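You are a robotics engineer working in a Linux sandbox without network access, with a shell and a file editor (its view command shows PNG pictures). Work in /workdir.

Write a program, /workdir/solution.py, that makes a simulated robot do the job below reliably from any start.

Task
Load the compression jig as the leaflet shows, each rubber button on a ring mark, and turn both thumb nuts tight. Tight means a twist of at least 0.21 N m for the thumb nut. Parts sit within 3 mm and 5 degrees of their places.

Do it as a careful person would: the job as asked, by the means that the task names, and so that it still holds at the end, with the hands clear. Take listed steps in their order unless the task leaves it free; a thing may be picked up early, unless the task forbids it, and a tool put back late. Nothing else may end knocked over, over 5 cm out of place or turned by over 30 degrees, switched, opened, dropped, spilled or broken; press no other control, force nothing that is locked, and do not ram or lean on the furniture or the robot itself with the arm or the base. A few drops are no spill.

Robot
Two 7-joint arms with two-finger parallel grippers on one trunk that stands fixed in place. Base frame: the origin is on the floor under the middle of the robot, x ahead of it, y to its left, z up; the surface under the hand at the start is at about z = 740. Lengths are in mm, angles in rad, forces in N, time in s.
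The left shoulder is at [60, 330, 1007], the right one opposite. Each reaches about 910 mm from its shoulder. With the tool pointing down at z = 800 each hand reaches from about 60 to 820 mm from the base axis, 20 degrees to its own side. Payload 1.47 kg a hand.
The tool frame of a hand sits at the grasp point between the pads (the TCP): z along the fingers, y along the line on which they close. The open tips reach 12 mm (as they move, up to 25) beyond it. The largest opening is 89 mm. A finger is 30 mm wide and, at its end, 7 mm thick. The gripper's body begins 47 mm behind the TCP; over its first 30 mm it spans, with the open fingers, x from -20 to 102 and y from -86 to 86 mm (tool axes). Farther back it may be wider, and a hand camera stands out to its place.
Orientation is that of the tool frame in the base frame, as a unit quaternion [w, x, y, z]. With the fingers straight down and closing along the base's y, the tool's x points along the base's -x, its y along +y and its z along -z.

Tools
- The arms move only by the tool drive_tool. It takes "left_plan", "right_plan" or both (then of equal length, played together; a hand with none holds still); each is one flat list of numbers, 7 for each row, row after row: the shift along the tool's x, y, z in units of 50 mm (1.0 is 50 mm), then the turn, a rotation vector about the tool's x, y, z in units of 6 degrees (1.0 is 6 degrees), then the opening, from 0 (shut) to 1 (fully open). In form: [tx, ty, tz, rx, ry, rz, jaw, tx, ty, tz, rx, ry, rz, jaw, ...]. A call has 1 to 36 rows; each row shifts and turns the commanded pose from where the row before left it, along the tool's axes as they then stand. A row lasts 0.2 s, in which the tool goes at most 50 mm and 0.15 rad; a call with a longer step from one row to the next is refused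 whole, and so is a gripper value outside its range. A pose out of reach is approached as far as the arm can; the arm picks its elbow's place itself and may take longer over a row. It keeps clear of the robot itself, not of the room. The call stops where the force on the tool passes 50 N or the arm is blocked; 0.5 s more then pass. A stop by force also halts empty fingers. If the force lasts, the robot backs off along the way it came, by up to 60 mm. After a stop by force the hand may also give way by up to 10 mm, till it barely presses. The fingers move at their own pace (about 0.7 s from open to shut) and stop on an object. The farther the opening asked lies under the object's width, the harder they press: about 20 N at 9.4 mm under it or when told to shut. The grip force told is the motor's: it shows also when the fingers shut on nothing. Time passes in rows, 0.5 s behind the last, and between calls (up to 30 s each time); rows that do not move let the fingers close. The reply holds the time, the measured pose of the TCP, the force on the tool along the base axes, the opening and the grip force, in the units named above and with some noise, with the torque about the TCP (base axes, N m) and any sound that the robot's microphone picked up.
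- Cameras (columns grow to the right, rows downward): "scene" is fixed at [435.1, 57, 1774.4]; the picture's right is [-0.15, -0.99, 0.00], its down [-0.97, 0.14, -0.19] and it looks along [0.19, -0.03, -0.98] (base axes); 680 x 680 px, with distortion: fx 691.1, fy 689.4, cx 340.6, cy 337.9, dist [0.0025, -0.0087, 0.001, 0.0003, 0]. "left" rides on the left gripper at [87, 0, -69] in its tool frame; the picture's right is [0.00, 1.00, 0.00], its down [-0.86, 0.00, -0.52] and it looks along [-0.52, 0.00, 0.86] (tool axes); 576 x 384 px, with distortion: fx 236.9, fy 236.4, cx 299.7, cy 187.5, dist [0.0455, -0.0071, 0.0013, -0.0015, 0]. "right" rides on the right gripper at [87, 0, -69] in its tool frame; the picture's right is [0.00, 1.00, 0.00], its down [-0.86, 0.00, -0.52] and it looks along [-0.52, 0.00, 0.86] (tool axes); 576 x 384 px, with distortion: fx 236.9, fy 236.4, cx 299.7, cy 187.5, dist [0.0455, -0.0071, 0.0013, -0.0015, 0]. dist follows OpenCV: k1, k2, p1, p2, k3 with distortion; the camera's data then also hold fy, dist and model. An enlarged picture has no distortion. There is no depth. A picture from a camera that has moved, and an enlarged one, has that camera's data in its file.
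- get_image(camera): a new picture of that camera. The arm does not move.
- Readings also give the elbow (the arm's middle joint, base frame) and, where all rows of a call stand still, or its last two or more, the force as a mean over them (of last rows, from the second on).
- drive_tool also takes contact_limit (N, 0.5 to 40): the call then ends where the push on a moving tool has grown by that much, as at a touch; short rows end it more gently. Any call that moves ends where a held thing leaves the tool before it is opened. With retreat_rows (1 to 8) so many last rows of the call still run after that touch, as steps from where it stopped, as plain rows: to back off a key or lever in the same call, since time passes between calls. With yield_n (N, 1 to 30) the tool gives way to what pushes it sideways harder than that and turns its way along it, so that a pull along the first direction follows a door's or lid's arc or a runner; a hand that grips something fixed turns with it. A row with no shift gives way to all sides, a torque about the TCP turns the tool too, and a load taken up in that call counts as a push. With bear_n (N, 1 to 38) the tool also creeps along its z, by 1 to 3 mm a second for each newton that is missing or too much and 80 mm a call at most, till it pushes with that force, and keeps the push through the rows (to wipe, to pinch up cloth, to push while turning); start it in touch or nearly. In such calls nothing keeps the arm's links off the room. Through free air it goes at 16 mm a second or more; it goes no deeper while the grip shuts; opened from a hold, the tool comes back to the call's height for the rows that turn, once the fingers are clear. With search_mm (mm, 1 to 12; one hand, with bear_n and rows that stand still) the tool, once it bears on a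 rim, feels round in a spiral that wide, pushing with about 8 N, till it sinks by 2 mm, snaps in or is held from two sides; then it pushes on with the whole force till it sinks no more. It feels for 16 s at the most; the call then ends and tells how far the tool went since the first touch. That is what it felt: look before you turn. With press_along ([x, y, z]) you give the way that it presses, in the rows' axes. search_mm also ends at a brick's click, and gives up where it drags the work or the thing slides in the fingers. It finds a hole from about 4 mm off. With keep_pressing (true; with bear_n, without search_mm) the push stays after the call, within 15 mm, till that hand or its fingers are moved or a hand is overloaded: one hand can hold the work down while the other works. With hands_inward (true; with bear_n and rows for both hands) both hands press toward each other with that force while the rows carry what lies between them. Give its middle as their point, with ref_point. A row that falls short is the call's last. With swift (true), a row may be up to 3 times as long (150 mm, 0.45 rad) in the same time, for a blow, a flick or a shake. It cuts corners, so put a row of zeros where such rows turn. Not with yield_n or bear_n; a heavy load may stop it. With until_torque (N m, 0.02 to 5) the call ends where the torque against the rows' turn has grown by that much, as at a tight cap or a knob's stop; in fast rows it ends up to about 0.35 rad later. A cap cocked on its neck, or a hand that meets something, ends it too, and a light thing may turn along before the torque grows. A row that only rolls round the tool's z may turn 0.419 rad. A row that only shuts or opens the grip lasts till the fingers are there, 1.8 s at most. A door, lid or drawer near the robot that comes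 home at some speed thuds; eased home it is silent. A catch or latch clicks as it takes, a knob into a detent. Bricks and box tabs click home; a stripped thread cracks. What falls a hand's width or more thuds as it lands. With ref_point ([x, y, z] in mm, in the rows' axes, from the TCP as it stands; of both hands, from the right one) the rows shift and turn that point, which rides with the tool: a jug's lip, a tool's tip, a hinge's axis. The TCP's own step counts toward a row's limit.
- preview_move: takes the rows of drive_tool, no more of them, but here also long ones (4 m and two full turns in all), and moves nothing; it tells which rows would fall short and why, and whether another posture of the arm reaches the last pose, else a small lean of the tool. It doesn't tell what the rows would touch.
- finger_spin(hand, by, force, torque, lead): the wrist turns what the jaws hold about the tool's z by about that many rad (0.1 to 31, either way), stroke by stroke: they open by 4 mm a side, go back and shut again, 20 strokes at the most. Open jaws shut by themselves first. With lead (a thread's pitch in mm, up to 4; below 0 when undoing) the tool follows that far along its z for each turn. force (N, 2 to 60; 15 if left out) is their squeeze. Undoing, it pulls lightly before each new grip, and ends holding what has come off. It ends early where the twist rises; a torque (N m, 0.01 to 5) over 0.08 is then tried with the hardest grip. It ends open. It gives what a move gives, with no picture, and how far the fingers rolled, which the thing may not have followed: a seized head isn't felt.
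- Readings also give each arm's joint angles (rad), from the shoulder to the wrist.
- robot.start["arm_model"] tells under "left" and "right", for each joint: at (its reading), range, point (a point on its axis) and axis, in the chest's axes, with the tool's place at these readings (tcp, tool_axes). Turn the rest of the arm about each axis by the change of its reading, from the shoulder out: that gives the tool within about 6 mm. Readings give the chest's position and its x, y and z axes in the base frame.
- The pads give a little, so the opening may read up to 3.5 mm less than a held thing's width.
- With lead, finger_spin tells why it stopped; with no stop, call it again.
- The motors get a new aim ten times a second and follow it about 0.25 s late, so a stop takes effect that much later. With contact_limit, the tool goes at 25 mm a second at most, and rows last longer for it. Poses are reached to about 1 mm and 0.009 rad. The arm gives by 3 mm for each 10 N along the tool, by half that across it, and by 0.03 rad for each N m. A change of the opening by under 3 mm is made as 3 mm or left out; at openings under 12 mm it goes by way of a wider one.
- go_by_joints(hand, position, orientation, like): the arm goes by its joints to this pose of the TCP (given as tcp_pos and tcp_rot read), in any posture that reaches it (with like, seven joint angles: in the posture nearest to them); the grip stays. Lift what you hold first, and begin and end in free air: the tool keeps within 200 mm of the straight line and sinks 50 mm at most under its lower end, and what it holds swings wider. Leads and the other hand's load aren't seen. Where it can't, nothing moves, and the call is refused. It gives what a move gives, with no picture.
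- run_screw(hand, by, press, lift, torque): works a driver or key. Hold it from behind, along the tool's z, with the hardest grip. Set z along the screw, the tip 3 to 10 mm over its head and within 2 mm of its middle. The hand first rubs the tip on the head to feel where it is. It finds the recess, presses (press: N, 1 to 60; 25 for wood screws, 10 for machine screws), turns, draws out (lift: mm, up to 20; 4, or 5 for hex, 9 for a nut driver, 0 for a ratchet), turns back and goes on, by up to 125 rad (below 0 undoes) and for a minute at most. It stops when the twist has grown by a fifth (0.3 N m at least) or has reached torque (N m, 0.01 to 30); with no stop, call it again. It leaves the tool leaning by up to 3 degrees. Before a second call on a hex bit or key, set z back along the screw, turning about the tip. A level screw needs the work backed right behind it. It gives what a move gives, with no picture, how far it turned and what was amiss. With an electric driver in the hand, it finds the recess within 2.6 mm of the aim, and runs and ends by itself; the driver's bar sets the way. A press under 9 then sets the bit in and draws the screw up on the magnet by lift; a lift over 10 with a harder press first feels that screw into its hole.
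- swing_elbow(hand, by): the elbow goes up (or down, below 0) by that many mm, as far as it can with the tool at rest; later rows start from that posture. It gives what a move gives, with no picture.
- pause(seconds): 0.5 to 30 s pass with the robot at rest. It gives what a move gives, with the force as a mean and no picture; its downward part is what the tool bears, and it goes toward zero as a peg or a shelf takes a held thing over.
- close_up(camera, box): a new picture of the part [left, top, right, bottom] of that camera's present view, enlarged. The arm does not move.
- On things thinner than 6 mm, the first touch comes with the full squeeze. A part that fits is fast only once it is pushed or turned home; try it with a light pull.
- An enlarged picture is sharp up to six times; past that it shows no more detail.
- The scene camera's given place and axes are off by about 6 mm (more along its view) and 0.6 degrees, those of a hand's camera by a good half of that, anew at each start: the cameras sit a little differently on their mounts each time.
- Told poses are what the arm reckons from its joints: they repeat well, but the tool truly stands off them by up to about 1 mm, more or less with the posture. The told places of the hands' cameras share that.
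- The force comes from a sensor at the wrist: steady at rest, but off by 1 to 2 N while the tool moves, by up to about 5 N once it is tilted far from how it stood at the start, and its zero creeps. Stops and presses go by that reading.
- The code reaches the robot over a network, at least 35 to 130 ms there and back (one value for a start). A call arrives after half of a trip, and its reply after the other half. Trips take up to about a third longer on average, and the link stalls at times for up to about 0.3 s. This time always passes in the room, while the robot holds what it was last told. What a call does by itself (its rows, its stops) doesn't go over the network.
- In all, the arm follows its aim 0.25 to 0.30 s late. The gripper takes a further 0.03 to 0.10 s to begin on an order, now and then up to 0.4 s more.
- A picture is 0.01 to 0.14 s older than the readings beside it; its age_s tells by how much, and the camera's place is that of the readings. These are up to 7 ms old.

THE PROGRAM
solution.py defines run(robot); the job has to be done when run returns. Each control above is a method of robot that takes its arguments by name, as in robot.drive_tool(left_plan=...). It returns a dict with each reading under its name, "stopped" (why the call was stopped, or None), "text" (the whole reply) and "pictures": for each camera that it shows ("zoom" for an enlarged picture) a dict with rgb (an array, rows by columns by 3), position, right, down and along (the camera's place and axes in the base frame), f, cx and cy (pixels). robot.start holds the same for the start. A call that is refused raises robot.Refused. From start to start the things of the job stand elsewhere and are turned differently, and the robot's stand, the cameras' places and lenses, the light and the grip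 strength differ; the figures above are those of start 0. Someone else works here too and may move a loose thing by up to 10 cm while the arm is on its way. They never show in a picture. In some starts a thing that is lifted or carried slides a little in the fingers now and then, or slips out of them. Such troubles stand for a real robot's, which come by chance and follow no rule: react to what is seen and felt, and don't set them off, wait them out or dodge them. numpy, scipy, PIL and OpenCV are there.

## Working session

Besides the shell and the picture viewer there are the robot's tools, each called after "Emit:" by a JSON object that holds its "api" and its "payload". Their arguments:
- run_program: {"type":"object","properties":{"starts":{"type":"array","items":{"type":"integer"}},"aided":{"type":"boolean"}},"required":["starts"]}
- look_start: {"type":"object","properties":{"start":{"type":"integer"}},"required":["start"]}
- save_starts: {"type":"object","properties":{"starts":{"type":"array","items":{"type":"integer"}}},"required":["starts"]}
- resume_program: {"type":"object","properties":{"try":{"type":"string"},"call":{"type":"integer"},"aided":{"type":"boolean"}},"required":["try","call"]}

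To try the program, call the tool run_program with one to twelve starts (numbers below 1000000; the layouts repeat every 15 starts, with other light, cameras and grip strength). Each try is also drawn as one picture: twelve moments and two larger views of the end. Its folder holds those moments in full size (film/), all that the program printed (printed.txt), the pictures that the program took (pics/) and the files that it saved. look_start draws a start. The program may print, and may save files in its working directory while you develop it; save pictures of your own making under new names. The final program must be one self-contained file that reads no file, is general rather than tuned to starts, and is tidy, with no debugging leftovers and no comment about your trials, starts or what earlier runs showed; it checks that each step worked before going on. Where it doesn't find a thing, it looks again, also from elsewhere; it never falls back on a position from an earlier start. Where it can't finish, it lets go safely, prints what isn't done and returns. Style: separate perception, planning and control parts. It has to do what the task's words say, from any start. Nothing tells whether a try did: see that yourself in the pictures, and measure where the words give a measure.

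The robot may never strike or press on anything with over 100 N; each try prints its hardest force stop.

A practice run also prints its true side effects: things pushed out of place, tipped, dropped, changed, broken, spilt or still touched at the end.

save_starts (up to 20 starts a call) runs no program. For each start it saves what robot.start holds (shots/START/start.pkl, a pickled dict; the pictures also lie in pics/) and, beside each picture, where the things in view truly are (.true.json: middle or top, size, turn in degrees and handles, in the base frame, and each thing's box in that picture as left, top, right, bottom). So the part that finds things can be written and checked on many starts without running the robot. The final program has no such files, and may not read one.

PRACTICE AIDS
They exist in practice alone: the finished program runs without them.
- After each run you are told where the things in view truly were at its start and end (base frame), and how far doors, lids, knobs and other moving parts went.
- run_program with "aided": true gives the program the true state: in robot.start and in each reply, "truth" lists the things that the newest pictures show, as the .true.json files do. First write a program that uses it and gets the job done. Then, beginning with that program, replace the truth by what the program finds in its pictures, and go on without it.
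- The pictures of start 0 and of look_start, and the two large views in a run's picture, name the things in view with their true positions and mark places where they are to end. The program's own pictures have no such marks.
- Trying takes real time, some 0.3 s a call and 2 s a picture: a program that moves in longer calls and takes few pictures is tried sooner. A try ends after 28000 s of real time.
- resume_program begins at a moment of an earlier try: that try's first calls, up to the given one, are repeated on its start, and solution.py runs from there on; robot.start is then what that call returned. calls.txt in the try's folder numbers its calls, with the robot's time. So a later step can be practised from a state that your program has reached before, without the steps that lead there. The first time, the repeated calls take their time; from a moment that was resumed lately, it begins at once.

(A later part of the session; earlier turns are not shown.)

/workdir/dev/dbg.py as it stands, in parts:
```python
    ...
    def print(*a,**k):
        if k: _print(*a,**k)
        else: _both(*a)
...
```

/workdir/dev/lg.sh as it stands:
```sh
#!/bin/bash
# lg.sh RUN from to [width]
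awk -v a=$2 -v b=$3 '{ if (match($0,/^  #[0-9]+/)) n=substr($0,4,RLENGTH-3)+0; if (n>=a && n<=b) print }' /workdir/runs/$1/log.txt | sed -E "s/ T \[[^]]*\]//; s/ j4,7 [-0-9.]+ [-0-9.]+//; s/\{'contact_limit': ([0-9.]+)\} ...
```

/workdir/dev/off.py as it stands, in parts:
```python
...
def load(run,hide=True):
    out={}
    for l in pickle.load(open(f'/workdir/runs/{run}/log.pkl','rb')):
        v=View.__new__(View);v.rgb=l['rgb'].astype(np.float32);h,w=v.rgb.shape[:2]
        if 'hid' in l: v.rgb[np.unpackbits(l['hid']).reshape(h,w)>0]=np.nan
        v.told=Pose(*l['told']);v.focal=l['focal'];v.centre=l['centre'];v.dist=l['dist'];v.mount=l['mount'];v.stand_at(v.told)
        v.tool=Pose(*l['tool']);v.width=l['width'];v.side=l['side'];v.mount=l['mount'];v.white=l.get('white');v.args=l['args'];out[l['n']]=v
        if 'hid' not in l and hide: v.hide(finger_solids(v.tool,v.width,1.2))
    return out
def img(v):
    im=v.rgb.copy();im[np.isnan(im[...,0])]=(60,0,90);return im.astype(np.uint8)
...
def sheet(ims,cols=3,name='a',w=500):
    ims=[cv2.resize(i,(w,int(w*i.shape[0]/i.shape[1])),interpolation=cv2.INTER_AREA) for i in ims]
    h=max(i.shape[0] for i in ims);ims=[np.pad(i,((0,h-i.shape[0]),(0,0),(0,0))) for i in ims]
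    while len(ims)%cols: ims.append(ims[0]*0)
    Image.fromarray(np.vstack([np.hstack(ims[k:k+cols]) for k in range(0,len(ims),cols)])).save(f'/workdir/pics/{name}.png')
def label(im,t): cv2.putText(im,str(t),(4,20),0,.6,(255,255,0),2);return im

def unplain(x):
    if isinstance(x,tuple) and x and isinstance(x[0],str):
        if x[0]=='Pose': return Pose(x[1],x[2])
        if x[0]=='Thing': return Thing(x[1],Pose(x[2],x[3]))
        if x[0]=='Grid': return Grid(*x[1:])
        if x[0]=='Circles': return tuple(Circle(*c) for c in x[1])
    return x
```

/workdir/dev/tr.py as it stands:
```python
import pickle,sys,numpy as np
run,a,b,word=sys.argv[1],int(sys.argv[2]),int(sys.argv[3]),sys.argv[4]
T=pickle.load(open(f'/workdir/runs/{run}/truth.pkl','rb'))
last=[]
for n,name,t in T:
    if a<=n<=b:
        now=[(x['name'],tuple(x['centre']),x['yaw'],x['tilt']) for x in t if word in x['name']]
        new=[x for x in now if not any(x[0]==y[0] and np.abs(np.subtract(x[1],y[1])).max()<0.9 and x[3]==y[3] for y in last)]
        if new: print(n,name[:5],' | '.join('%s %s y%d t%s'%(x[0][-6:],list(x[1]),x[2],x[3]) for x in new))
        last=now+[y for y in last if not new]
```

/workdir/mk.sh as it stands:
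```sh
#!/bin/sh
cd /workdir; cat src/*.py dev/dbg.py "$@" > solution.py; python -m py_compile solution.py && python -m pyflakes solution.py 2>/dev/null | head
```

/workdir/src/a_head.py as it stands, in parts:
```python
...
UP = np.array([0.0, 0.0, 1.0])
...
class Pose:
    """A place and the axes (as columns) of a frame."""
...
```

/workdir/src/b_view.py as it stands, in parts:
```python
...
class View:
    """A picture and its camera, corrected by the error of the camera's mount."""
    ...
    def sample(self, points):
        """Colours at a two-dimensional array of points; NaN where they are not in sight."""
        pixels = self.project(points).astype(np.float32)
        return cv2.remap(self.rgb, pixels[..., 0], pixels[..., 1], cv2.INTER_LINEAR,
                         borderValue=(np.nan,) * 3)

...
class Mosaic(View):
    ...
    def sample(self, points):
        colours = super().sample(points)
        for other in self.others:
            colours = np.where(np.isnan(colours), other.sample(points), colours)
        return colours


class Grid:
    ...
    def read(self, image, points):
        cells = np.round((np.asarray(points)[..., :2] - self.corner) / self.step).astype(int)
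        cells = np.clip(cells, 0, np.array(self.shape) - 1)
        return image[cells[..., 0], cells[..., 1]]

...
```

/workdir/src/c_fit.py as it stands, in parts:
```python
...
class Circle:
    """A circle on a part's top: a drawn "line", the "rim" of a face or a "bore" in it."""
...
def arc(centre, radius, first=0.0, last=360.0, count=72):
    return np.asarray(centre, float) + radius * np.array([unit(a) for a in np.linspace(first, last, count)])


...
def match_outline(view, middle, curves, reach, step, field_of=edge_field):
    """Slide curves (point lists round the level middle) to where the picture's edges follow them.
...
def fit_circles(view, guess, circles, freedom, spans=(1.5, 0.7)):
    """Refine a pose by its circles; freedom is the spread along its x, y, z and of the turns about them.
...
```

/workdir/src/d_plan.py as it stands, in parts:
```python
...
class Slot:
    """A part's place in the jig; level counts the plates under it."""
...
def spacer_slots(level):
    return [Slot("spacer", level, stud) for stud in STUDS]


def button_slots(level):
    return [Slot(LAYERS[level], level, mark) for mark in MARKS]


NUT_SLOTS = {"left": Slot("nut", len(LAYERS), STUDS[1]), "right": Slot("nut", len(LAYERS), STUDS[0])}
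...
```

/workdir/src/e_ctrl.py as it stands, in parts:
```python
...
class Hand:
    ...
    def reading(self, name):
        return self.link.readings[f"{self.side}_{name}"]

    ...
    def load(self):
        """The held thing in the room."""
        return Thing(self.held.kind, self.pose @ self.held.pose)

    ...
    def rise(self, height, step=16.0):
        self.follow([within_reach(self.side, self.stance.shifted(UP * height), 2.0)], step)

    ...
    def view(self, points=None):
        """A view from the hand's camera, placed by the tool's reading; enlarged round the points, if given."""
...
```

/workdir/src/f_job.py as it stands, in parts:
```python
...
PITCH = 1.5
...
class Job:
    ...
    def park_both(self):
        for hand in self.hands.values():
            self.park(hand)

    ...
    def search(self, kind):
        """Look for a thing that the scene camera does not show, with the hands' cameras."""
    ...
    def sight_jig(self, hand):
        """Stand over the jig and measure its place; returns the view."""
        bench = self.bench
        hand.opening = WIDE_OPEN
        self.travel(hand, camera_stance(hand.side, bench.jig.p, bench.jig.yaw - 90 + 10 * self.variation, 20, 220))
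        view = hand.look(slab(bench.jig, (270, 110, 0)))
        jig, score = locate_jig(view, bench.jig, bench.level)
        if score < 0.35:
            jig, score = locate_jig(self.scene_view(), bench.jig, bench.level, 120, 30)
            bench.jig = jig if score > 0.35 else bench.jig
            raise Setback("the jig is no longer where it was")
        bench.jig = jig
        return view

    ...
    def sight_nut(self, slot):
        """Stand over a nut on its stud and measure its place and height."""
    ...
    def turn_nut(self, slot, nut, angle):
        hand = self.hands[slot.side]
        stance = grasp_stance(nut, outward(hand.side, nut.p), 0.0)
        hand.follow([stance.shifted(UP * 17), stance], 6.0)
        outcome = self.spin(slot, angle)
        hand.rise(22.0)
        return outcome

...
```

```bash
cd /workdir && cat > dev/endp.py <<'E'
import pickle,sys,glob,numpy as np
for d in sorted(glob.glob(sys.argv[1])):
    try: T=pickle.load(open(d+'/truth.pkl','rb'))
    except Exception: continue
    F=[t for n,name,t in T if name=='finger_spin']
    if len(F)<8: continue
    for t in (F[3],F[-1]):
        c=np.array([x for x in t if 'jig base' in x['name']][0]['centre'])*[1,1,0]
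        f=lambda w:' '.join('%d,%d,%d%s'%(*(np.array(x['centre'])-c),'t%d'%x['tilt'] if x['tilt'] else '') for x in sorted(t,key=lambda x:(round(x['centre'][2]/10),x['centre'][1])) if w in x['name'])
        print(d[5:8],d[-4:],'P',f('steel'),'B',f('button'))
E
python dev/endp.py 'runs/02[0-5]*'; grep -h "round_part nut" runs/025_start4029/log.txt | tail -8;  grep -h "round_part nut" runs/025_start4005/log.txt | tail -9
```

```text
020 4006 P 1,0,772 0,1,813 B 0,-39,762 1,0,762 1,38,762 0,-38,782 1,0,782 1,38,782 0,-38,803 0,0,803 1,38,803
020 4006 P 1,0,772 1,0,812 B 0,-39,762 1,0,762 1,39,762 1,-38,782 1,0,782 1,38,782 1,-38,802 0,0,802 1,38,802
020 4009 P -1,0,772 0,0,813 B -1,-38,762 -1,0,762 0,38,762 -2,-39,782 -1,-1,782 -1,38,782 -1,-38,803 1,0,803 0,38,803
020 4009 P -1,0,772 -1,-1,813 B -1,-38,762 -1,0,762 0,38,762 -2,-40,782 -2,-1,782 -1,37,782 -2,-38,803 0,0,803 -1,36,803
020 4015 P 0,-1,772 0,-1,813 B 0,-39,762 1,-1,762 0,38,762 0,-39,782 -1,-1,782 -1,37,782 1,-39,803 0,-1,803 0,37,803
020 4015 P 0,-1,772 1,0,813 B 0,-39,762 1,-1,762 1,38,762 0,-39,782 -1,-1,782 1,37,782 2,-39,802 1,-1,803 1,37,803
020 4018 P -1,0,793 -1,1,813 B 0,-38,762 0,0,762 1,39,762 0,-37,782 0,1,782 0,40,782 -1,-38,803 -1,-1,803 0,38,803
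020 4018 P -1,0,792 -1,1,812 B 0,-38,762 0,-1,762 1,39,762 0,-37,782 0,1,782 0,39,782 -1,-38,802 -1,-1,802 0,37,802
022 4021 P 0,0,772 1,1,813 B 0,-38,762 0,0,762 0,38,762 0,-40,782 -1,0,782 1,38,782 1,-38,803 1,0,803 1,37,803
022 4021 P 0,0,772 1,0,812 B 0,-38,762 0,0,762 0,38,762 0,-40,782 -1,0,782 1,38,782 2,-38,802 1,0,802 1,37,802
022 4027 P 0,1,772 0,1,813 B 1,-38,762 1,1,762 1,39,762 0,-38,782 0,0,782 1,38,782 0,-38,803 1,0,803 1,38,803
022 4027 P 0,1,772 1,1,812 B 1,-38,762 1,1,762 1,39,762 1,-38,782 1,1,782 2,39,782 1,-37,802 1,1,802 2,38,802
022 4028 P 0,-1,772 0,-1,793 B 1,-39,762 1,1,762 0,39,762 0,-39,782 0,-1,782 1,38,782 0,-38,803 0,-1,803 0,37,803
022 4028 P 0,-1,772 0,-1,792 B 1,-39,762 1,1,762 0,40,762 0,-39,782 0,-1,782 1,38,782 0,-38,802 0,0,802 0,37,802
022 4032 P 0,1,772 -1,0,813 B 0,-39,762 0,0,762 0,38,762 1,-37,782 0,0,782 1,38,782 0,-38,803 -1,1,803 -1,37,803
022 4032 P 1,1,772 0,0,813t1 B 0,-39,762 0,0,762 0,38,762 1,-37,782 0,0,782 1,38,783 1,-39,802 0,1,803 0,37,803t1
025 4005 P 0,0,793 0,-1,813 B 0,-38,762 1,-1,762 0,37,762 0,-39,782 0,-1,782 -2,38,782 0,-39,803 1,-1,803 -1,37,803
025 4005 P 0,0,792 0,-1,812 B 0,-38,762 1,-1,762 0,37,762 1,-39,782 0,0,782 -2,38,782 1,-38,802 1,-1,802 0,38,802
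025 4022 P 0,-1,793 0,0,813 B -1,-38,762 0,-1,762 1,37,762 -1,-38,782 -1,-1,782 -1,38,782 0,-39,803 0,-2,803 -1,38,803
025 4022 P 0,0,792 1,0,812 B -1,-38,762 0,-1,762 1,37,762 -1,-38,782 -1,0,782 -1,38,782 0,-39,802 1,-1,802 -1,38,802
025 4023 P 0,0,793 0,0,813 B 0,-37,762 -1,0,762 -1,38,762 0,-38,782 -1,0,782 1,38,782 0,-39,803 0,-1,803 0,39,803
025 4023 P -1,1,792 0,0,812 B -1,-37,762 -1,0,762 -1,38,762 -1,-38,782 -1,0,782 1,38,782 0,-38,802 0,0,802 0,39,802
025 4029 P 1,0,793 1,0,813 B -1,-38,762 0,-1,762 0,38,762 -1,-37,782 -1,1,782 0,39,782 1,-38,803 1,0,803 1,37,803
025 4029 P -1,-1,792 1,1,813t1 B -1,-39,762 1,-2,762 1,37,762 -1,-38,782 -1,0,782 -3,41,782 2,-37,802 1,-3,803 -13,39,803
025 4031 P -1,1,793 -1,1,813 B -10,-36,762 1,-1,762 10,36,762 -11,-35,782 -1,0,782 9,38,782 -11,-36,803 0,0,803 10,38,803
025 4031 P 0,1,792 0,0,813 B -9,-35,762 1,-1,762 10,36,762 -11,-35,782 0,0,782 9,38,782 -10,-37,802 0,0,802 10,38,803
    = locate_round_part nut [718.33 -74.47 837.51] [-0.08  0.2  -0.32] [0. 0. 0.] q0.87
    = locate_round_part nut [718.31 -74.85 835.11] [-0.46  0.23  0.31] [0. 0. 0.] q0.86
    = locate_round_part nut [718.21 -74.57 835.06] [-0.18  0.32 -0.06] [0. 0. 0.] q0.86
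    = locate_round_part nut [719.2   69.15 834.92] [-0.5  -2.99 -0.07] [0. 0. 0.] q0.74
    = locate_round_part nut [718.11 -74.67 833.56] [-0.27  0.43  0.  ] [0. 0. 0.] q0.86
    = locate_round_part nut [719.35  69.24 833.83] [-0.41 -3.14  0.4 ] [0. 0. 0.] q0.75
    = locate_round_part nut [717.84 -74.72 832.56] [-0.32  0.7  -0.01] [0. 0. 0.] q0.87
    = locate_round_part nut [719.33  69.1  833.21] [-0.55 -3.12 -0.35] [0. 0. 0.] q0.76
    = locate_round_part nut [718.22 -72.82 835.95] [-0.84  1.29 -2.2 ] [0. 0. 0.] q0.81
    = locate_round_part nut [718.43 -72.9  834.77] [-0.91  1.09 -0.03] [0. 0. 0.] q0.88
    = locate_round_part nut [718.39 -72.86 834.83] [-0.87  1.13  0.06] [0. 0. 0.] q0.87
    = locate_round_part nut [714.04  71.45 834.98] [-0.57  5.53  0.01] [0. 0. 0.] q0.78
    = locate_round_part nut [718.19 -72.66 833.54] [-0.67  1.33  0.22] [0. 0. 0.] q0.87
    = locate_round_part nut [714.03  71.51 833.25] [-0.51  5.54 -0.24] [0. 0. 0.] q0.78
    = locate_round_part nut [718.04 -72.54 831.76] [-0.55  1.47 -0.28] [0. 0. 0.] q0.87
    = locate_round_part nut [713.68  71.74 831.71] [-0.27  5.88 -0.04] [0. 0. 0.] q0.78
    = locate_round_part nut [717.95 -72.52 830.99] [-0.54  1.56  0.27] [0. 0. 0.] q0.87
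```

```bash
cd /workdir && ls runs/025_start4029/pics | head -5; cat runs/025_start4029/pics/000_left.json | cut -c1-700; echo; grep -m3 -E "survey_bench|calibrate_mount" runs/025_start4029/log.txt | cut -c1-400; cat dev/ed.py; python dev/tr.py 025_start4034 236 250 spacer | cut -c1-200
```

```text
000_left.json
000_left.png
000_right.json
000_right.png
000_scene.json
{"position": [283.5, 127.4, 1156.0], "right": [0.0002, 1.0, -0.0013], "down": [0.855, 0.0006, 0.5187], "along": [0.5187, -0.0012, -0.855], "f": 236.9, "cx": 299.7, "cy": 187.5, "fy": 236.4, "dist": [0.0455, -0.0071, 0.0013, -0.0015, 0], "model": "radial", "age_s": 0.121}

    = survey_bench nut(523,-132)0.98 nut(633,-118)0.98 red(733,-178)0.96 red(609,-254)0.96 red(676,-300)0.96 gre(691,-360)0.95 gre(659,-189)0.94 bla(565,-190)0.94 gre(786,-179)0.94 bla(667,-238)0.94 bla(774,-330)0.94 spa(594,62)0.84 spa(620,8)0.83 spa(585,-53)0.80 spa(673,23)0.80 pla(635,203)0.78 spa(674,-42)0.78 pla(715,207)0.78 pla(556,199)0.77 spa(530,2)0.76 bas(752,-16)0.73 bas(465,226)0.23
    = calibrate_mount [ 0.62  2.97 -2.99] [3.49 0.24 3.83] [758.35 -15.68 756.25] 90.12500974183035 0.1473366679588608
    = calibrate_mount [-2.24 -3.7   4.85] [-2.67 -1.71 -1.01] [757.51 -14.09 756.5 ] 90.4081275269509 0.39701580750680865
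def sub(path, old, new):
    path='/workdir/src/'+path
    s=open(path).read()
    assert s.count(old)==1, (path, old, s.count(old))
    open(path,'w').write(s.replace(old,new))
def between(path, a, b, new):
    path='/workdir/src/'+path
    s=open(path).read()
    assert s.count(a)==1, (path,a,s.count(a))
    i=s.index(a); j=len(s) if b is None else s.index(b,i)
    open(path,'w').write(s[:i]+new+s[j:])
    return s[i:j]
A,B,C,P,E,J='a_head.py','b_view.py','c_fit.py','d_plan.py','e_ctrl.py','f_job.py'
236 drive r ring [524.0, 47.0, 745.0] y-112 t0 | r ring [720.0, 72.0, 761.0] y-71 t0 | r ring [720.0, 72.0, 781.0] y-93 t0 | r ring [719.0, -72.0, 761.0] y-69 t0
```

```bash
cd /workdir && cat > dev/rs.py <<'E'
"""rs.py RUN CALL LEVEL [nuts] -> dev/x_state.py : job state for a resume at a moment with empty hands."""
import sys,re,json,pickle,numpy as np
run,call,level=sys.argv[1],int(sys.argv[2]),int(sys.argv[3])
d='/workdir/runs/'+run
L=pickle.load(open(d+'/log.pkl','rb'))
lenses={k:json.load(open(f'{d}/pics/000_{k}.json')) for k in('left','right','scene')}
hands={}
for s in('left','right'):
    first=[l for l in L if l['side']==s][0];last=[l for l in L if l['side']==s and l['white'] is not None][0]
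    p,R=first['tool'];hands[s]=dict(lens=((R.T@(first['told'][0]-p)).tolist(),(R.T@first['told'][1]).tolist()),mount=last['mount'].tolist(),white=last['white'].tolist())
n=0;jig=None;base=None;cal=None
for l in open(d+'/log.txt'):
    m=re.match(r'  #(\d+)',l)
    if m: n=int(m.group(1))
    if n>call: break
    num=lambda s:[float(x) for x in re.findall(r'-?\d+\.?\d*',s)]
    if base is None and 'survey_bench' in l: base=num(re.search(r'bas\([^)]*\)',l).group(0))
    if 'calibrate_mount' in l: cal=num(l.split(']',2)[2])[:4];jig=cal
    if '= locate_jig' in l and float(l.split('q')[-1])>.4: jig=num(l)[:4]
st=dict(lenses=lenses,hands=hands,jig=jig,shift=[cal[0]-base[0],cal[1]-base[1],0],level=level)
open('/workdir/dev/x_state.py','w').write('\n_ST='+repr(st)+'''
_init1=Job.__init__
class _R:
    def __init__(s,r): s.r=r;s.start=dict(r.start);s.start['pictures']={k:dict(v,rgb=np.zeros((680,680,3) if k=='scene' else (384,576,3),np.uint8)) for k,v in _ST['lenses'].items()}
    def __getattr__(s,k): return getattr(s.r,k)
def _init2(self,robot):
    r=_R(robot)
    if 'left_tcp_pos' not in r.start: r.start.update({k:v for k,v in robot.pause(seconds=0.5).items() if k!='pictures'})
    _init1(self,r)
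    for s,h in _ST['hands'].items():
        hand=self.hands[s];hand.lens=Pose(*map(np.array,h['lens']));hand.mount=np.array(h['mount']);hand.white=np.array(h['white']);hand.calibrated=True
        hand.opening=0.0 if hand.reading('finger_force')>5 else hand.width
    self.scene_mount[:3]=View(self.link.lenses['scene']).told.R.T@np.array(_ST['shift'],float)
    self.bench.jig=Pose.level([*_ST['jig'][:2],756.0],_ST['jig'][3])
    for k in range(_ST['level']): self.bench.filled|=set(spacer_slots(k)+button_slots(k)+[Slot('plate',k)])
    self.ready=True;self.setbacks=2
Job.__init__=_init2
''')
E
python dev/rs.py 025_start4029 390 3; cat > dev/x3.py <<'E'

def _show(r,tag):
    t=r.get('truth') or []
    print(tag,'t%.0f'%r['time'],' '.join('%s%s'%(list(map(int,x['centre'][:2])),int(x['yaw'])) for x in t if 'button' in x['name'] and x['centre'][2]>795),'|',' '.join('%s t%s'%(int(x['centre'][2]),x['tilt']) for x in t if 'steel' in x['name'] or 'nut' in x['name']))
def _work(self):
    b=self.bench;self.setbacks=0
    self.hands['right'].rise(22.)
    for slot in NUT_SLOTS.values(): b.filled.add(slot);b.gaps[slot]=0.5
    for slot in NUT_SLOTS.values(): self.sight_nut(slot)
    tight=set()
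    for k in range(14):
        slot=max(NUT_SLOTS.values(),key=lambda s:b.gaps[s]-10*(s in tight))
        nut=self.sight_nut(slot)
        lead=b.gaps[slot]-min(b.gaps.values())
        angle=np.clip(2*np.pi*(lead+0.35)/PITCH,1.0,6.3)
        rolled,t=self.turn_nut(slot,nut,angle)
        self.hands[slot.side].view()
        _show(self.link.readings,'%s %.1f/%.1f %s gaps %s'%(slot.side,rolled,angle,t,[round(g,2) for g in b.gaps.values()]))
        if t: tight.add(slot)
        if len(tight)==2: break
    self.park_both()
    return True
Job.work=_work
E
./mk.sh dev/x_state.py dev/x3.py
```

```text
(no output)
```

Emit:
{"api": "resume_program", "payload": {"try": "025_start4029", "call": 390, "aided": true}}

```text
start 4029: the program ran to its end; ended at 1179 s after 82 calls; force stops 0; side effects: none; picture: runs/028_start4029/film.png
truly, at the start (base frame, mm): jig base middle [758.0, -15.0, 785.0], turned -90.0 degrees; rubber button middle [571.0, -190.0, 746.0], turned -86.0 degrees; rubber button middle [674.0, -238.0, 746.0], turned -97.0 degrees; rubber button middle [782.0, -329.0, 746.0], turned -109.0 degrees; spacer ring middle [680.0, -42.0, 745.0], turned -102.0 degrees; spacer ring middle [678.0, 24.0, 745.0], turned -90.0 degrees; steel plate middle [559.0, 199.0, 758.0], turned -87.0 degrees; rubber button middle [616.0, -254.0, 746.0], turned -97.0 degrees; rubber button middle [683.0, -300.0, 746.0], turned -57.0 degrees; rubber button middle [740.0, -177.0, 746.0], turned -66.0 degrees; spacer ring middle [536.0, 2.0, 745.0], turned -118.0 degrees; spacer ring middle [599.0, 62.0, 745.0], turned -66.0 degrees; steel plate middle [639.0, 204.0, 758.0], turned -87.0 degrees; rubber button middle [699.0, -359.0, 746.0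], turned -111.0 degrees; rubber button middle [665.0, -189.0, 746.0], turned -105.0 degrees; rubber button middle [792.0, -178.0, 746.0], turned -107.0 degrees
truly, at the end (base frame, mm): jig base middle [720.0, -3.0, 785.0], turned -90.0 degrees; steel plate middle [721.0, -3.0, 812.0], turned -90.0 degrees; steel plate middle [721.0, -3.0, 792.0], turned -90.0 degrees; steel plate middle [719.0, -2.0, 772.0], turned -90.0 degrees; thumb nut middle [720.0, 69.0, 825.0], turned -20.0 degrees; thumb nut middle [720.0, -75.0, 824.0], turned 170.0 degrees; locking pin middle [600.0, -460.0, 748.0], turned -90.0 degrees; locking pin middle [600.0, -515.0, 748.0], turned -90.0 degrees; support anvil middle [713.0, -478.0, 771.0], turned -90.0 degrees; loading beam middle [588.0, -720.0, 755.0], turned -90.0 degrees; plate rest middle [639.0, 204.0, 747.0], turned -87.0 degrees
#17 left 2.4/2.4 False gaps [np.float64(0.06), np.float64(0.41)] t964 [721, -3]-40 [721, 34]-35 [721, -41]-47 | 813 t0 793 t0
#25 right 2.4/2.4 False gaps [np.float64(0.06), np.float64(-0.29)] t985 [721, -3]-40 [721, 34]-35 [721, -41]-47 | 813 t0 793 t0
#33 left 3.7/3.7 False gaps [np.float64(-0.64), np.float64(-0.29)] t1017 [721, -3]-40 [721, 34]-35 [721, -41]-47 | 813 t0 793 t0
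#41 right 2.5/2.5 False gaps [np.float64(-0.64), np.float64(-0.99)] t1038 [721, -3]-40 [721, 34]-35 [721, -41]-47 | 813 t0 793 t0
#49 left 2.8/2.8 False gaps [np.float64(-1.33), np.float64(-0.99)] t1061 [721, -3]-40 [721, 34]-35 [721, -41]-47 | 813 t0 793 t0
#57 right 3.5/3.5 False gaps [np.float64(-1.33), np.float64(-1.68)] t1092 [721, -3]-40 [721, 34]-35 [721, -41]-47 | 813 t0 792 t0
#65 left 1.9/1.9 False gaps [np.float64(-2.04), np.float64(-1.68)] t1113 [721, -3]-40 [721, 34]-35 [721, -41]-47 | 813 t0 792 t0
#73 right 2.2/3.3 True gaps [np.float64(-2.04), np.float64(-2.12)] t1143 [721, -3]-41 [721, 34]-35 [721, -41]-47 | 812 t0 792 t0
#81 left 2.8/3.0 True gaps [np.float64(-2.41), np.float64(-2.12)] t1174 [721, -3]-41 [721, 34]-35 [721, -41]-47 | 812 t0 792 t0
real 372 s, cpu 2 s
```

```bash
cd /workdir && python dev/tr.py 025_start4024 340 697 nut | cut -c1-150 | awk 'NR<46'; dev/lg.sh 025_start4024 384 412 150 | grep -v swing
```

```text
 #384 look l f962
 = round_part nut [716.03 71.02 834.63] [0.17 1.43 -0.17] q0.84
 = plan_filling r nut(653,-106)>(718,-73) l0 h0/20 d0 r12.7/15.1
 #385 l n18 [330.2 430.5 930.6] F [1.1, 0.8, 0.7] w 46.7 0.1 
 #386 r n16 [652.9 -105.9 827.3] F [-0.1, 0.2, -0.2] w 38.4 0.0 
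 #388 look r f237
 = find_kind 
!! Setback: the nut part is no longer where it was
 #389 r n16 [329. -429.4 929.9] F [-0.1, -0.2, -0.1] w 38.4 0.0 
 #390 r n18 [672.4 -6.3 883.2] F [-0.3, 0.4, 0.2] w 89.0 0.1 
 #392 look r f442
 = jig [718.22 5.16 756. ] 92.3 [6.3 -0.15 0. ] [0. 0. 1.81] q0.65
 = find_kind nut(717,70)0.89
 = find_kind 
 = find_round_parts nut(717,72)0.93
 #393 r n18 [331. -430.6 929.9] F [-0.1, -0.1, 0.0] w 89.0 0.1 
 = survey_bench nut(653,-106)0.98 nut(744,95)0.93 bas(741,53)0.39
 #396 l n18 [710. 79.5 874.2] F [0.8, 1.2, 0.5] w 46.7 0.0 
 #398 look l f975
 = round_part nut [716.24 71.19 834.43] [-5.94 -0.71 -0.19] q0.77
 #399 l n17 [330.3 430.6 930.9] F [1.2, 0.8, 0.5] w 46.7 0.0 
 #400 r n13 [498.4 -113.9 919.2] F [-0.3, 0.0, 0.0] w 89.0 0.1 
 #402 look r f237
 = survey_bench nut(650,-106)0.97
 = plan_filling None
 = plan_aside r nut(650,-106)>(617,-107) l4 h20/20 d0 r10.6/12.8
 #403 r n8 [649.3 -106.4 827.4] F [-0.2, -0.1, -0.1] w 40.0 0.0 
 #405 look r f237
 = find_kind nut(653,-107)0.92
 = round_part nut [651.86 -106.22 757. ] [-1.14 0.38 0. ] q0.92
 = find_round_parts nut(653,-106)0.91
 #406 r n5 [651.9 -106.8 791.6] F [0.3, -0.1, -0.1] w 40.0 0.0 
 #407 r n9 [651.3 -106.2 769.8] F [0.1, 0.0, 0.3] w 40.0 0.0 cl4.0 
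 #408 r n1 [651.2 -106.2 769.7] F [-0.5, -0.2, 0.0] w 29.4 21.6 
 #409 r n4 [651.5 -106.2 794.1] F [-0.2, 0.1, -0.9] w 29.4 21.1 
 #410 r n4 [615.9 -106.8 785.1] F [-0.2, -0.3, -0.6] w 29.4 20.7 
 #412 r n8 [615.9 -106.9 770.1] F [-0.3, 0.0, -0.6] w 29.4 21.0 cl3.0 
```

```bash
cd /workdir && dev/lg.sh 025_start4024 412 505 150 | grep -v -E "swing|^ #[0-9]+ [lr] n[0-9]+ .*0\.[01] $" | head -70; python - <<'E'
exec(open('/workdir/dev/off.py').read())
V=load('025_start4024')
print([n for n in V if n>385])
ims=[label(img(V[n]),n) for n in V if n in(388,392,405) or 455<n<505][:9]
sheet(ims,3,w=480)
E
```

```text
 #412 r n8 [615.9 -106.9 770.1] F [-0.3, 0.0, -0.6] w 29.4 21.0 cl3.0 
 = plan_filling None
 = plan_aside l nut(617,-107)>(585,-107) l4 h-40/-40 d0 r20.0/20.0
 #418 look l f237
 = find_kind nut(618,-107)0.93
 = round_part nut [618.08 -106.19 757. ] [-0.12 0.81 0. ] q0.90
 = find_round_parts nut(618,-107)0.94
 #420 l n9 [617.5 -105.7 769.5] F [1.1, 1.6, 0.3] w 39.7 0.0 cl4.0 
 #421 l n1 [617.6 -105.7 769.9] F [1.0, 1.5, 0.6] w 28.5 20.9 
 #422 l n4 [616.9 -105.2 793.5] F [1.1, 1.2, -0.4] w 28.5 20.9 
 #423 l n4 [584.9 -107.2 786.5] F [1.2, 1.2, 0.0] w 28.5 20.8 
 #425 l n9 [584.9 -106.9 770. ] F [1.1, 1.2, -0.5] w 28.5 21.0 cl3.0 
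 = plan_filling None
 = plan_aside l nut(585,-107)>(561,-99) l0 h-40/-40 d0 r20.0/20.0
 #430 look l f237
 = find_kind nut(586,-108)0.94
 = round_part nut [585.63 -107.97 757. ] [0.03 0.23 0. ] q0.92
 = find_round_parts nut(586,-108)0.94
 #432 l n9 [586.1 -108.3 768.6] F [1.3, 1.3, 0.5] w 40.0 0.1 cl4.0 
 #433 l n1 [586.2 -108.4 768.8] F [1.4, 1.5, 0.2] w 28.5 21.0 
 #434 l n4 [585.7 -108. 792.8] F [1.4, 1.1, 0.0] w 28.5 20.9 
 #435 l n4 [561.4 -99.8 784.8] F [1.0, 1.1, 0.0] w 28.5 21.3 
 #437 l n8 [561.6 -99.7 769.1] F [1.3, 1.2, -0.1] w 28.5 21.0 cl3.0 
 = plan_filling None
 = plan_aside l nut(561,-99)>(553,-75) l0 h-40/-40 d0 r20.0/20.0
 #442 look l f237
 = find_kind nut(560,-100)0.94
 = round_part nut [560.65 -99.15 757. ] [0.25 0.45 0. ] q0.93
 = find_round_parts nut(561,-100)0.95
 #444 l n9 [561. -99.7 769.2] F [0.8, 1.2, 0.6] w 40.0 0.0 cl4.0 
 #446 l n4 [560.6 -99.9 793. ] F [1.0, 1.3, -0.6] w 28.5 20.9 
 #447 l n4 [554.3 -75.1 784.8] F [1.0, 1.1, -0.1] w 28.5 20.3 
 #449 l n8 [554.3 -75.4 769.3] F [1.1, 1.3, 0.4] w 28.5 21.0 cl3.0 
!! Setback: no nut part can be brought to the jig
 #455 look l f426
 = jig [718.52 1.93 756. ] 92.1 [-3.25 -0.17 0. ] [0. 0. -0.19] q0.64
 = find_kind nut(718,70)0.92
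 = find_kind 
 = find_round_parts nut(717,72)0.95
 = survey_bench nut(555,-76)0.98 nut(744,95)0.93 bas(741,53)0.39
 #461 look l f969
 = round_part nut [716.13 71.23 834.58] [-2.66 -0.19 0.15] q0.79
 = plan_filling r nut(555,-76)>(721,-70) l0 h30/22 d0 r20.0/15.0
 #465 look r f237
 = find_kind nut(553,-76)0.77
 = round_part nut [552.72 -75.28 757. ] [-0.48 0.72 0. ] q0.93
 = find_round_parts nut(553,-76)0.76
 #467 r n9 [552.6 -74.7 769. ] F [-0.6, -0.1, 0.1] w 40.0 0.0 cl4.0 
 #468 r n1 [552.6 -74.6 769.2] F [-0.6, -0.3, 0.3] w 28.5 20.8 
 #469 r n4 [552.5 -74.4 793.1] F [-0.3, -0.3, -0.6] w 28.5 21.4 
 #470 r n10 [638.2 -76.2 856. ] F [-0.5, -0.1, 0.2] w 0.0 16.8 STOP5 the held thing left the t
!! Setback: the nut part has left the right hand
 #475 look r f438
 = jig [719.31 -0.1 756. ] 91.1 [-2.06 -0.71 0. ] [0. 0. -1.] q0.63
 = find_kind nut(718,70)0.93
 = find_kind 
 = find_round_parts nut(717,72)0.93
 = survey_bench nut(628,-136)0.98 nut(744,95)0.93 bas(741,53)0.37
 #481 look l f962
 = round_part nut [716.06 70.98 834.73] [-0.87 1.84 0.15] q0.83
 = plan_filling r nut(628,-136)>(720,-72) l0 h20/21 d0 r8.5/15.1
 #485 look r f237
 = find_kind nut(633,-134)0.77
 = round_part nut [630.92 -133.84 757. ] [-2.48 -0.24 0. ] q0.65
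 = find_round_parts nut(633,-134)0.79
 #487 r n9 [631.7 -133.8 769.4] F [-0.5, -0.2, -0.1] w 39.7 0.0 cl4.0 
 #488 r n1 [631.7 -133.9 769.4] F [-0.6, -0.4, 0.2] w 28.5 21.2 
 #489 r n4 [631.7 -133.6 793.3] F [-0.4, -0.1, -0.5] w 28.5 20.4 
 #490 r n8 [704.5 -79.6 873. ] F [-0.2, -0.5, -0.6] w 28.5 20.4 
 #492 look r f707
[388, 392, 398, 402, 405, 418, 430, 442, 455, 461, 465, 475, 481, 485, 492, 499, 512, 518, 522, 526, 532, 536, 539, 546, 553, 566, 572, 576, 580, 586, 590, 593, 597, 603, 607, 610, 617, 624, 637, 643, 647, 650, 662, 675, 687]
```

View /workdir/pics/a.png

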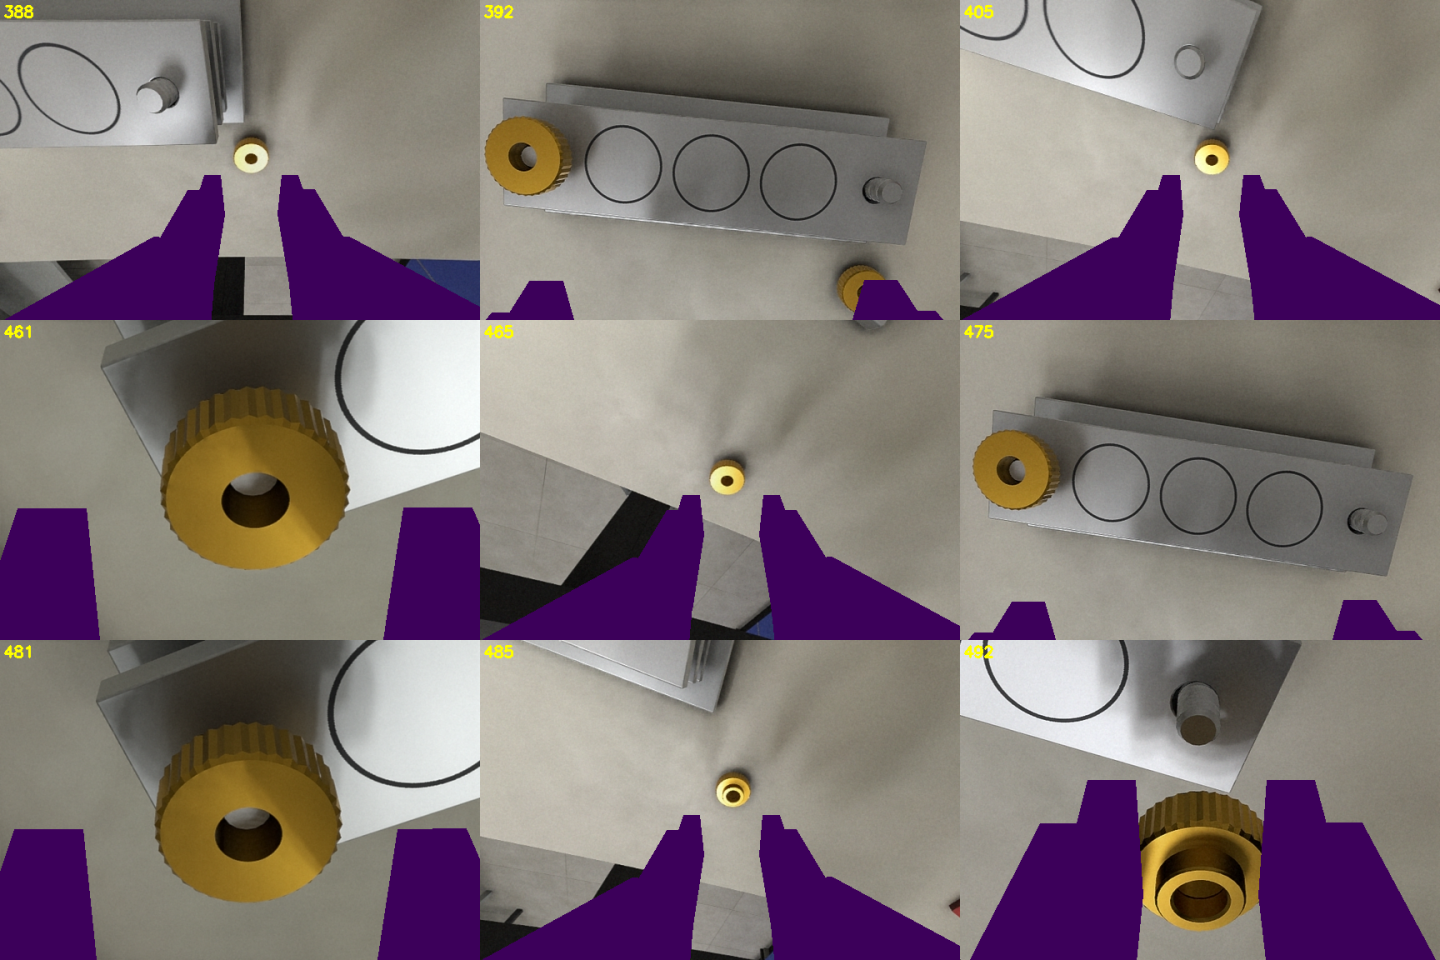

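```bash
cd /workdir && cat > dev/drops.py <<'E'
import re,sys,glob
for f in sorted(glob.glob(sys.argv[1]+'/log.txt')):
    L=[l for l in open(f)];last=None;grips=0
    for i,l in enumerate(L):
        m=re.match(r'  #(\d+) (\w+) (\w) t(\d+) n(\d+) \[\s*([-\d.]+)\s+([-\d.]+)\s+([-\d.]+).* w ([\d.]+) ([\d.]+)',l)
        if not m: continue
        if m.group(5)=='1' and float(m.group(10))>10: last=m;grips+=1
        if 'held thing left' in l or (last and last.group(3)==m.group(3) and float(m.group(9))<2 and float(last.group(9))>9):
            print(f.split('/')[-2],'#'+m.group(1),'grip',grips,'w',last.group(9),'from',last.group(6,7,8),'at',m.group(6,7,8),'calls',int(m.group(1))-int(last.group(1)),'dt',int(m.group(4))-int(last.group(4)));last=None
E
python dev/drops.py 'runs/0*'; ls runs | wc -l; python - <<'E'
exec(open('/workdir/dev/off.py').read())
V=load('025_start4024')
for n,p in((388,[652,-106,757]),(405,[652,-106,757]),(465,[552.7,-75.3,757])):
    v=V[n];print(n,v.white,v.sample(arc(np.array(p,float),10,count=7)[None])[0].round())
E
```

```text
020_start4009 #31 grip 1 w 23.9 from ('677.3', '-53.2', '770.8') at ('753.3', '-85.1', '794.7') calls 6 dt 12
020_start4015 #141 grip 11 w 23.5 from ('576.3', '-77.', '768.') at ('651.', '-79.', '852.5') calls 2 dt 3
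020_start4018 #27 grip 1 w 23.6 from ('656.3', '-130.4', '771.3') at ('707.5', '-107.1', '872.6') calls 2 dt 3
022_start4005 #289 grip 21 w 28.7 from ('631.5', '-92.8', '768.5') at ('721.5', '67.6', '855.7') calls 6 dt 28
022_start4005 #309 grip 22 w 29.2 from ('536.1', '-91.4', '768.6') at ('722.5', '67.3', '855.7') calls 6 dt 29
022_start4021 #235 grip 18 w 23.6 from ('516.', '38.2', '767.7') at ('689.1', '75.', '873.6') calls 2 dt 4
022_start4024 #224 grip 16 w 46.1 from ('758.8', '251.1', '777.8') at ('758.8', '252.1', '801.9') calls 1 dt 2
022_start4024 #720 grip 51 w 27.5 from ('717.8', '31.4', '828.') at ('631.5', '77.', '785.') calls 2 dt 4
022_start4029 #40 grip 2 w 23.8 from ('673.2', '22.', '770.8') at ('673.1', '22.2', '794.4') calls 1 dt 1
022_start4029 #330 grip 28 w 28.8 from ('530.2', '-134.1', '768.3') at ('721.6', '66.9', '854.8') calls 16 dt 44
022_start4029 #345 grip 29 w 29.2 from ('639.3', '-117.4', '770.6') at ('638.5', '-117.4', '794.2') calls 1 dt 1
022_start4029 #359 grip 30 w 29.5 from ('639.4', '-115.4', '770.') at ('577.1', '-123.', '784.1') calls 2 dt 3
022_start4031 #323 grip 24 w 46.1 from ('545.2', '199.4', '774.7') at ('621.5', '128.9', '820.4') calls 2 dt 2
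025_start4024 #470 grip 29 w 28.5 from ('552.6', '-74.6', '769.2') at ('638.2', '-76.2', '856.') calls 2 dt 3
025_start4034 #246 grip 15 w 23.9 from ('535.7', '-90.4', '768.8') at ('535.9', '-90.4', '792.8') calls 1 dt 1
60
388 [169.24 165.42 155.48] [[234. 237. 184.]
 [238. 242. 176.]
 [231. 235. 170.]
 [233. 233. 196.]
 [232. 235. 204.]
 [234. 236. 205.]
 [234. 237. 184.]]
405 [169.24 165.42 155.48] [[248. 209.  83.]
 [253. 248. 149.]
 [254. 255. 204.]
 [251. 254. 180.]
 [249. 238. 128.]
 [247. 211.  90.]
 [248. 209.  83.]]
465 [169.24 165.42 155.48] [[238. 218. 109.]
 [238. 239. 156.]
 [241. 242. 174.]
 [239. 231. 136.]
 [236. 211. 100.]
 [233. 198.  82.]
 [238. 218. 109.]]
```

```bash
cd /workdir && dev/lg.sh 025_start4034 246 280 190 | grep -E "survey|look|find_kind|round_part |!!|plan" | head -20; ls runs/025_start4034/pics | sed -n '1,200p' | grep png | awk -F_ '$1>=246 && $1<=280' | tr '\n' ' '; python - <<'E'
exec(open('/workdir/dev/off.py').read())
V=load('025_start4034')
ns=[n for n in V if 270<n<300]
print(ns)
import glob
fs=[f for f in sorted(glob.glob('/workdir/runs/025_start4034/pics/*zoom.png')) if 246<int(f.split('/')[-1][:3])<258]
print(fs)
ims=[np.array(Image.open(f).convert('RGB')) for f in fs[-2:]]+[label(img(V[n]),n) for n in ns[:2]]
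sheet(ims,2,w=680)
E
```

```text
!! Setback: the spacer part has left the right hand
 #251 look r f435
 = survey_bench nut(569,-143)0.98 nut(634,-106)0.98 gre(750,-225)0.95 gre(694,-200)0.95 gre(642,-341)0.95 spa(526,47)0.86 pla(580,201)0.67 bas(737,14)0.47 bas(880,-60)0.32 bas(466,-10)0.22
 = plan_filling r spacer(526,47)>(720,-71) l4 h40/19 d0 r20.0/12.1
 #257 look r f237
 = find_kind spa(525,48)0.83
 = round_part spacer [525.22 48.05 749.4 ] [0.42 -0.15 0. ] q0.82
 #264 look r f766
 #272 look r f237
 = survey_bench nut(570,-142)0.98 nut(635,-105)0.98 gre(696,-201)0.94 spa(539,-87)0.62
 = plan_filling l spacer(539,-87)>(720,71) l4 h-40/-20 d0 r20.0/12.1
 #276 look l f237
 = find_kind 
!! Setback: the spacer part is no longer where it was
 #280 look l f435
248_zoom.png 257_zoom.png 260_left.png 268_left.png 269_zoom.png 278_zoom.png [272, 276, 280, 286, 290, 294]
['/workdir/runs/025_start4034/pics/248_zoom.png', '/workdir/runs/025_start4034/pics/257_zoom.png']
```

View /workdir/pics/a.png

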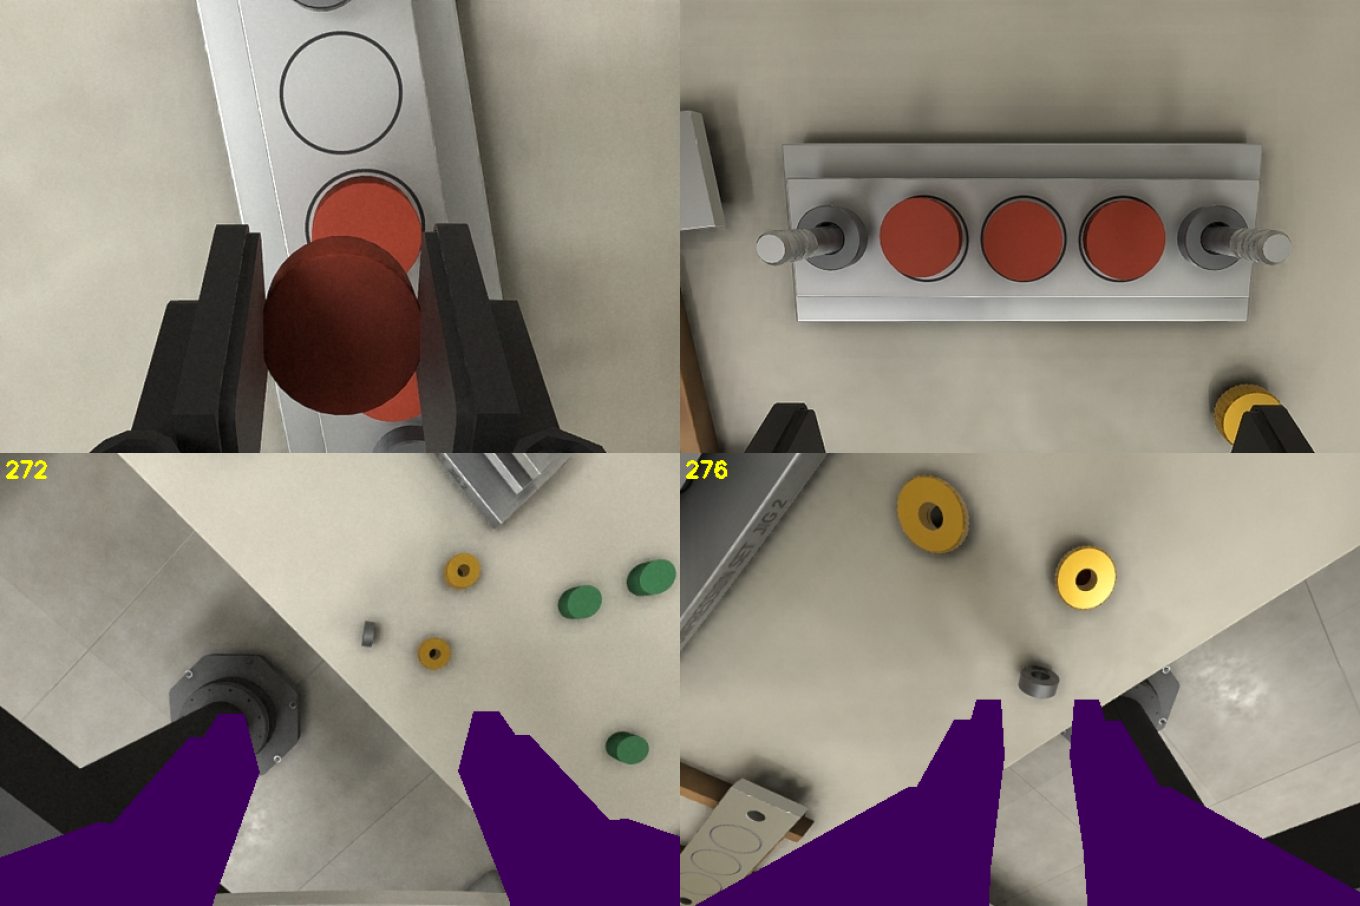

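```bash
cd /workdir && python - <<'E'
import re,glob,numpy as np
for f in sorted(glob.glob('runs/025*/log.txt')):
    last={};d=[];js=[]
    for l in open(f):
        m=re.match(r'  #(\d+) (\w+) (\w) .*j4,7 ([-\d.]+)',l)
        if not m: continue
        j=float(m.group(4))
        if m.group(2)=='swing' and m.group(3) in last: d.append((round(abs(j-last[m.group(3)]),2),int(m.group(1))));js.append(j)
        last[m.group(3)]=j
    print(f[5:18],len(d),sorted(d)[-5:],min(js),max(js))
exec(open('/workdir/dev/off.py').read())
V=load('025_start4024')
v=V[492];print(v.args)
for n in (492,499):
    v=V[n];g=unplain(v.args[0][1][0]).pose
    top,q=fit_circles(v,g,(Circle(0,5.25,'bore'),),np.array([3,3,0,0,0,0.]),(3,1.5,.7));print(top.p,q)
    for r in (8,8.5,9,9.5,10): print(r,round(match_outline(v,top.p,[arc(top.p,r)],1.0,.2)[1],2),end='; ')
    print()
    for dz in (4,5,6,7,8,9): 
        c=top.p-UP*dz;print(dz,round(match_outline(v,c,[arc(c,14.4)],0.5,.2)[1],2),round(match_outline(v,c,[arc(c,9)],0.5,.2)[1],2),end='; ')
    print()
import pickle
s=pickle.load(open(sorted(glob.glob('/workdir/shots/*/start.pkl'))[0],'rb'))
print([(j['range']) for j in s['arm_model']['left']['joints']] if 'joints' in s['arm_model']['left'] else s['arm_model']['left'])
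E
```

```text
025_start4005 60 [(0.24, 238), (0.25, 242), (0.3, 211), (0.36, 370), (0.69, 131)] -0.597 0.874
025_start4011 57 [(0.27, 224), (0.28, 12), (0.28, 368), (0.29, 133), (0.31, 283)] -0.635 0.497
025_start4022 63 [(0.34, 150), (0.35, 196), (0.42, 99), (0.43, 16), (0.57, 251)] -0.4 0.51
025_start4023 64 [(0.21, 100), (0.21, 282), (0.23, 310), (0.31, 223), (0.48, 125)] -0.36 0.443
025_start4024 110 [(0.32, 147), (0.44, 115), (0.53, 538), (0.7, 592), (0.8, 101)] -0.365 1.269
025_start4029 60 [(0.27, 321), (0.29, 107), (0.31, 132), (0.4, 114), (0.51, 125)] -0.482 0.447
025_start4031 74 [(0.27, 363), (0.31, 101), (0.41, 347), (0.45, 151), (0.47, 112)] -0.433 0.524
025_start4034 84 [(0.24, 335), (0.28, 386), (0.31, 112), (0.37, 105), (0.64, 123)] -0.55 1.426
[('locate_held_part', [('Thing', 'nut', array([703.79, -79.92, 860.6 ]), array([[ 0.93, -0.36,  0.  ],
       [ 0.36,  0.93, -0.  ],
       [-0.  ,  0.  ,  1.  ]])), array([0.93, 0.36, 0.  ])]), ('locate_stud', [array([720.74, -72.09, 829.5 ]), 15, 6])]
[701.19 -80.02 860.61] 0.38333333333333336
8 0.63; 8.5 0.91; 9 0.78; 9.5 0.42; 10 0.3; 
4 0.2 0.37; 5 0.35 0.38; 6 0.34 0.3; 7 0.27 0.26; 8 0.2 0.27; 9 0.07 0.34; 
[701.63 -80.97 860.09] 0.4666666666666667
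8 0.49; 8.5 0.9; 9 0.76; 9.5 0.48; 10 0.37; 
4 0.15 0.36; 5 0.23 0.3; 6 0.42 0.48; 7 0.43 0.46; 8 0.25 0.28; 9 0.23 0.32; 
{'at': [0.6915, -0.25429, -0.24068, 2.01341, -0.06109, 1.37532, -2.67192], 'range': [[-3.05433, 3.05433], [-2.02458, 2.05949], [-3.05433, 3.05433], [-0.05236, 3.15905], [-3.05433, 3.05433], [-1.65806, 3.10669], [-3.05433, 3.05433]], 'point': [[60.0, 330.0, 0.0], [60.0, 330.0, 0.0], [3.2, 377.0, 283.6], [49.2, 355.2, 296.4], [364.3, 200.4, 305.9], [364.3, 200.4, 305.9], [432.1, 165.9, 209.0]], 'axis': [[0.0, 0.0, -1.0], [0.6377, 0.7703, 0.0], [0.1938, -0.1604, -0.9678], [0.4417, 0.8952, -0.06], [-0.8746, 0.4445, 0.1937], [0.4531, 0.8915, 0.0], [-0.0004, 0.0003, 1.0]], 'slides': [False, False, False, False, False, False, False], 'tcp': [432.1, 165.9, 59.2], 'tool_axes': [[-1.0, 0.0005, -0.0004], [0.0005, 1.0, -0.0003], [0.0004, -0.0003, -1.0]]}
```

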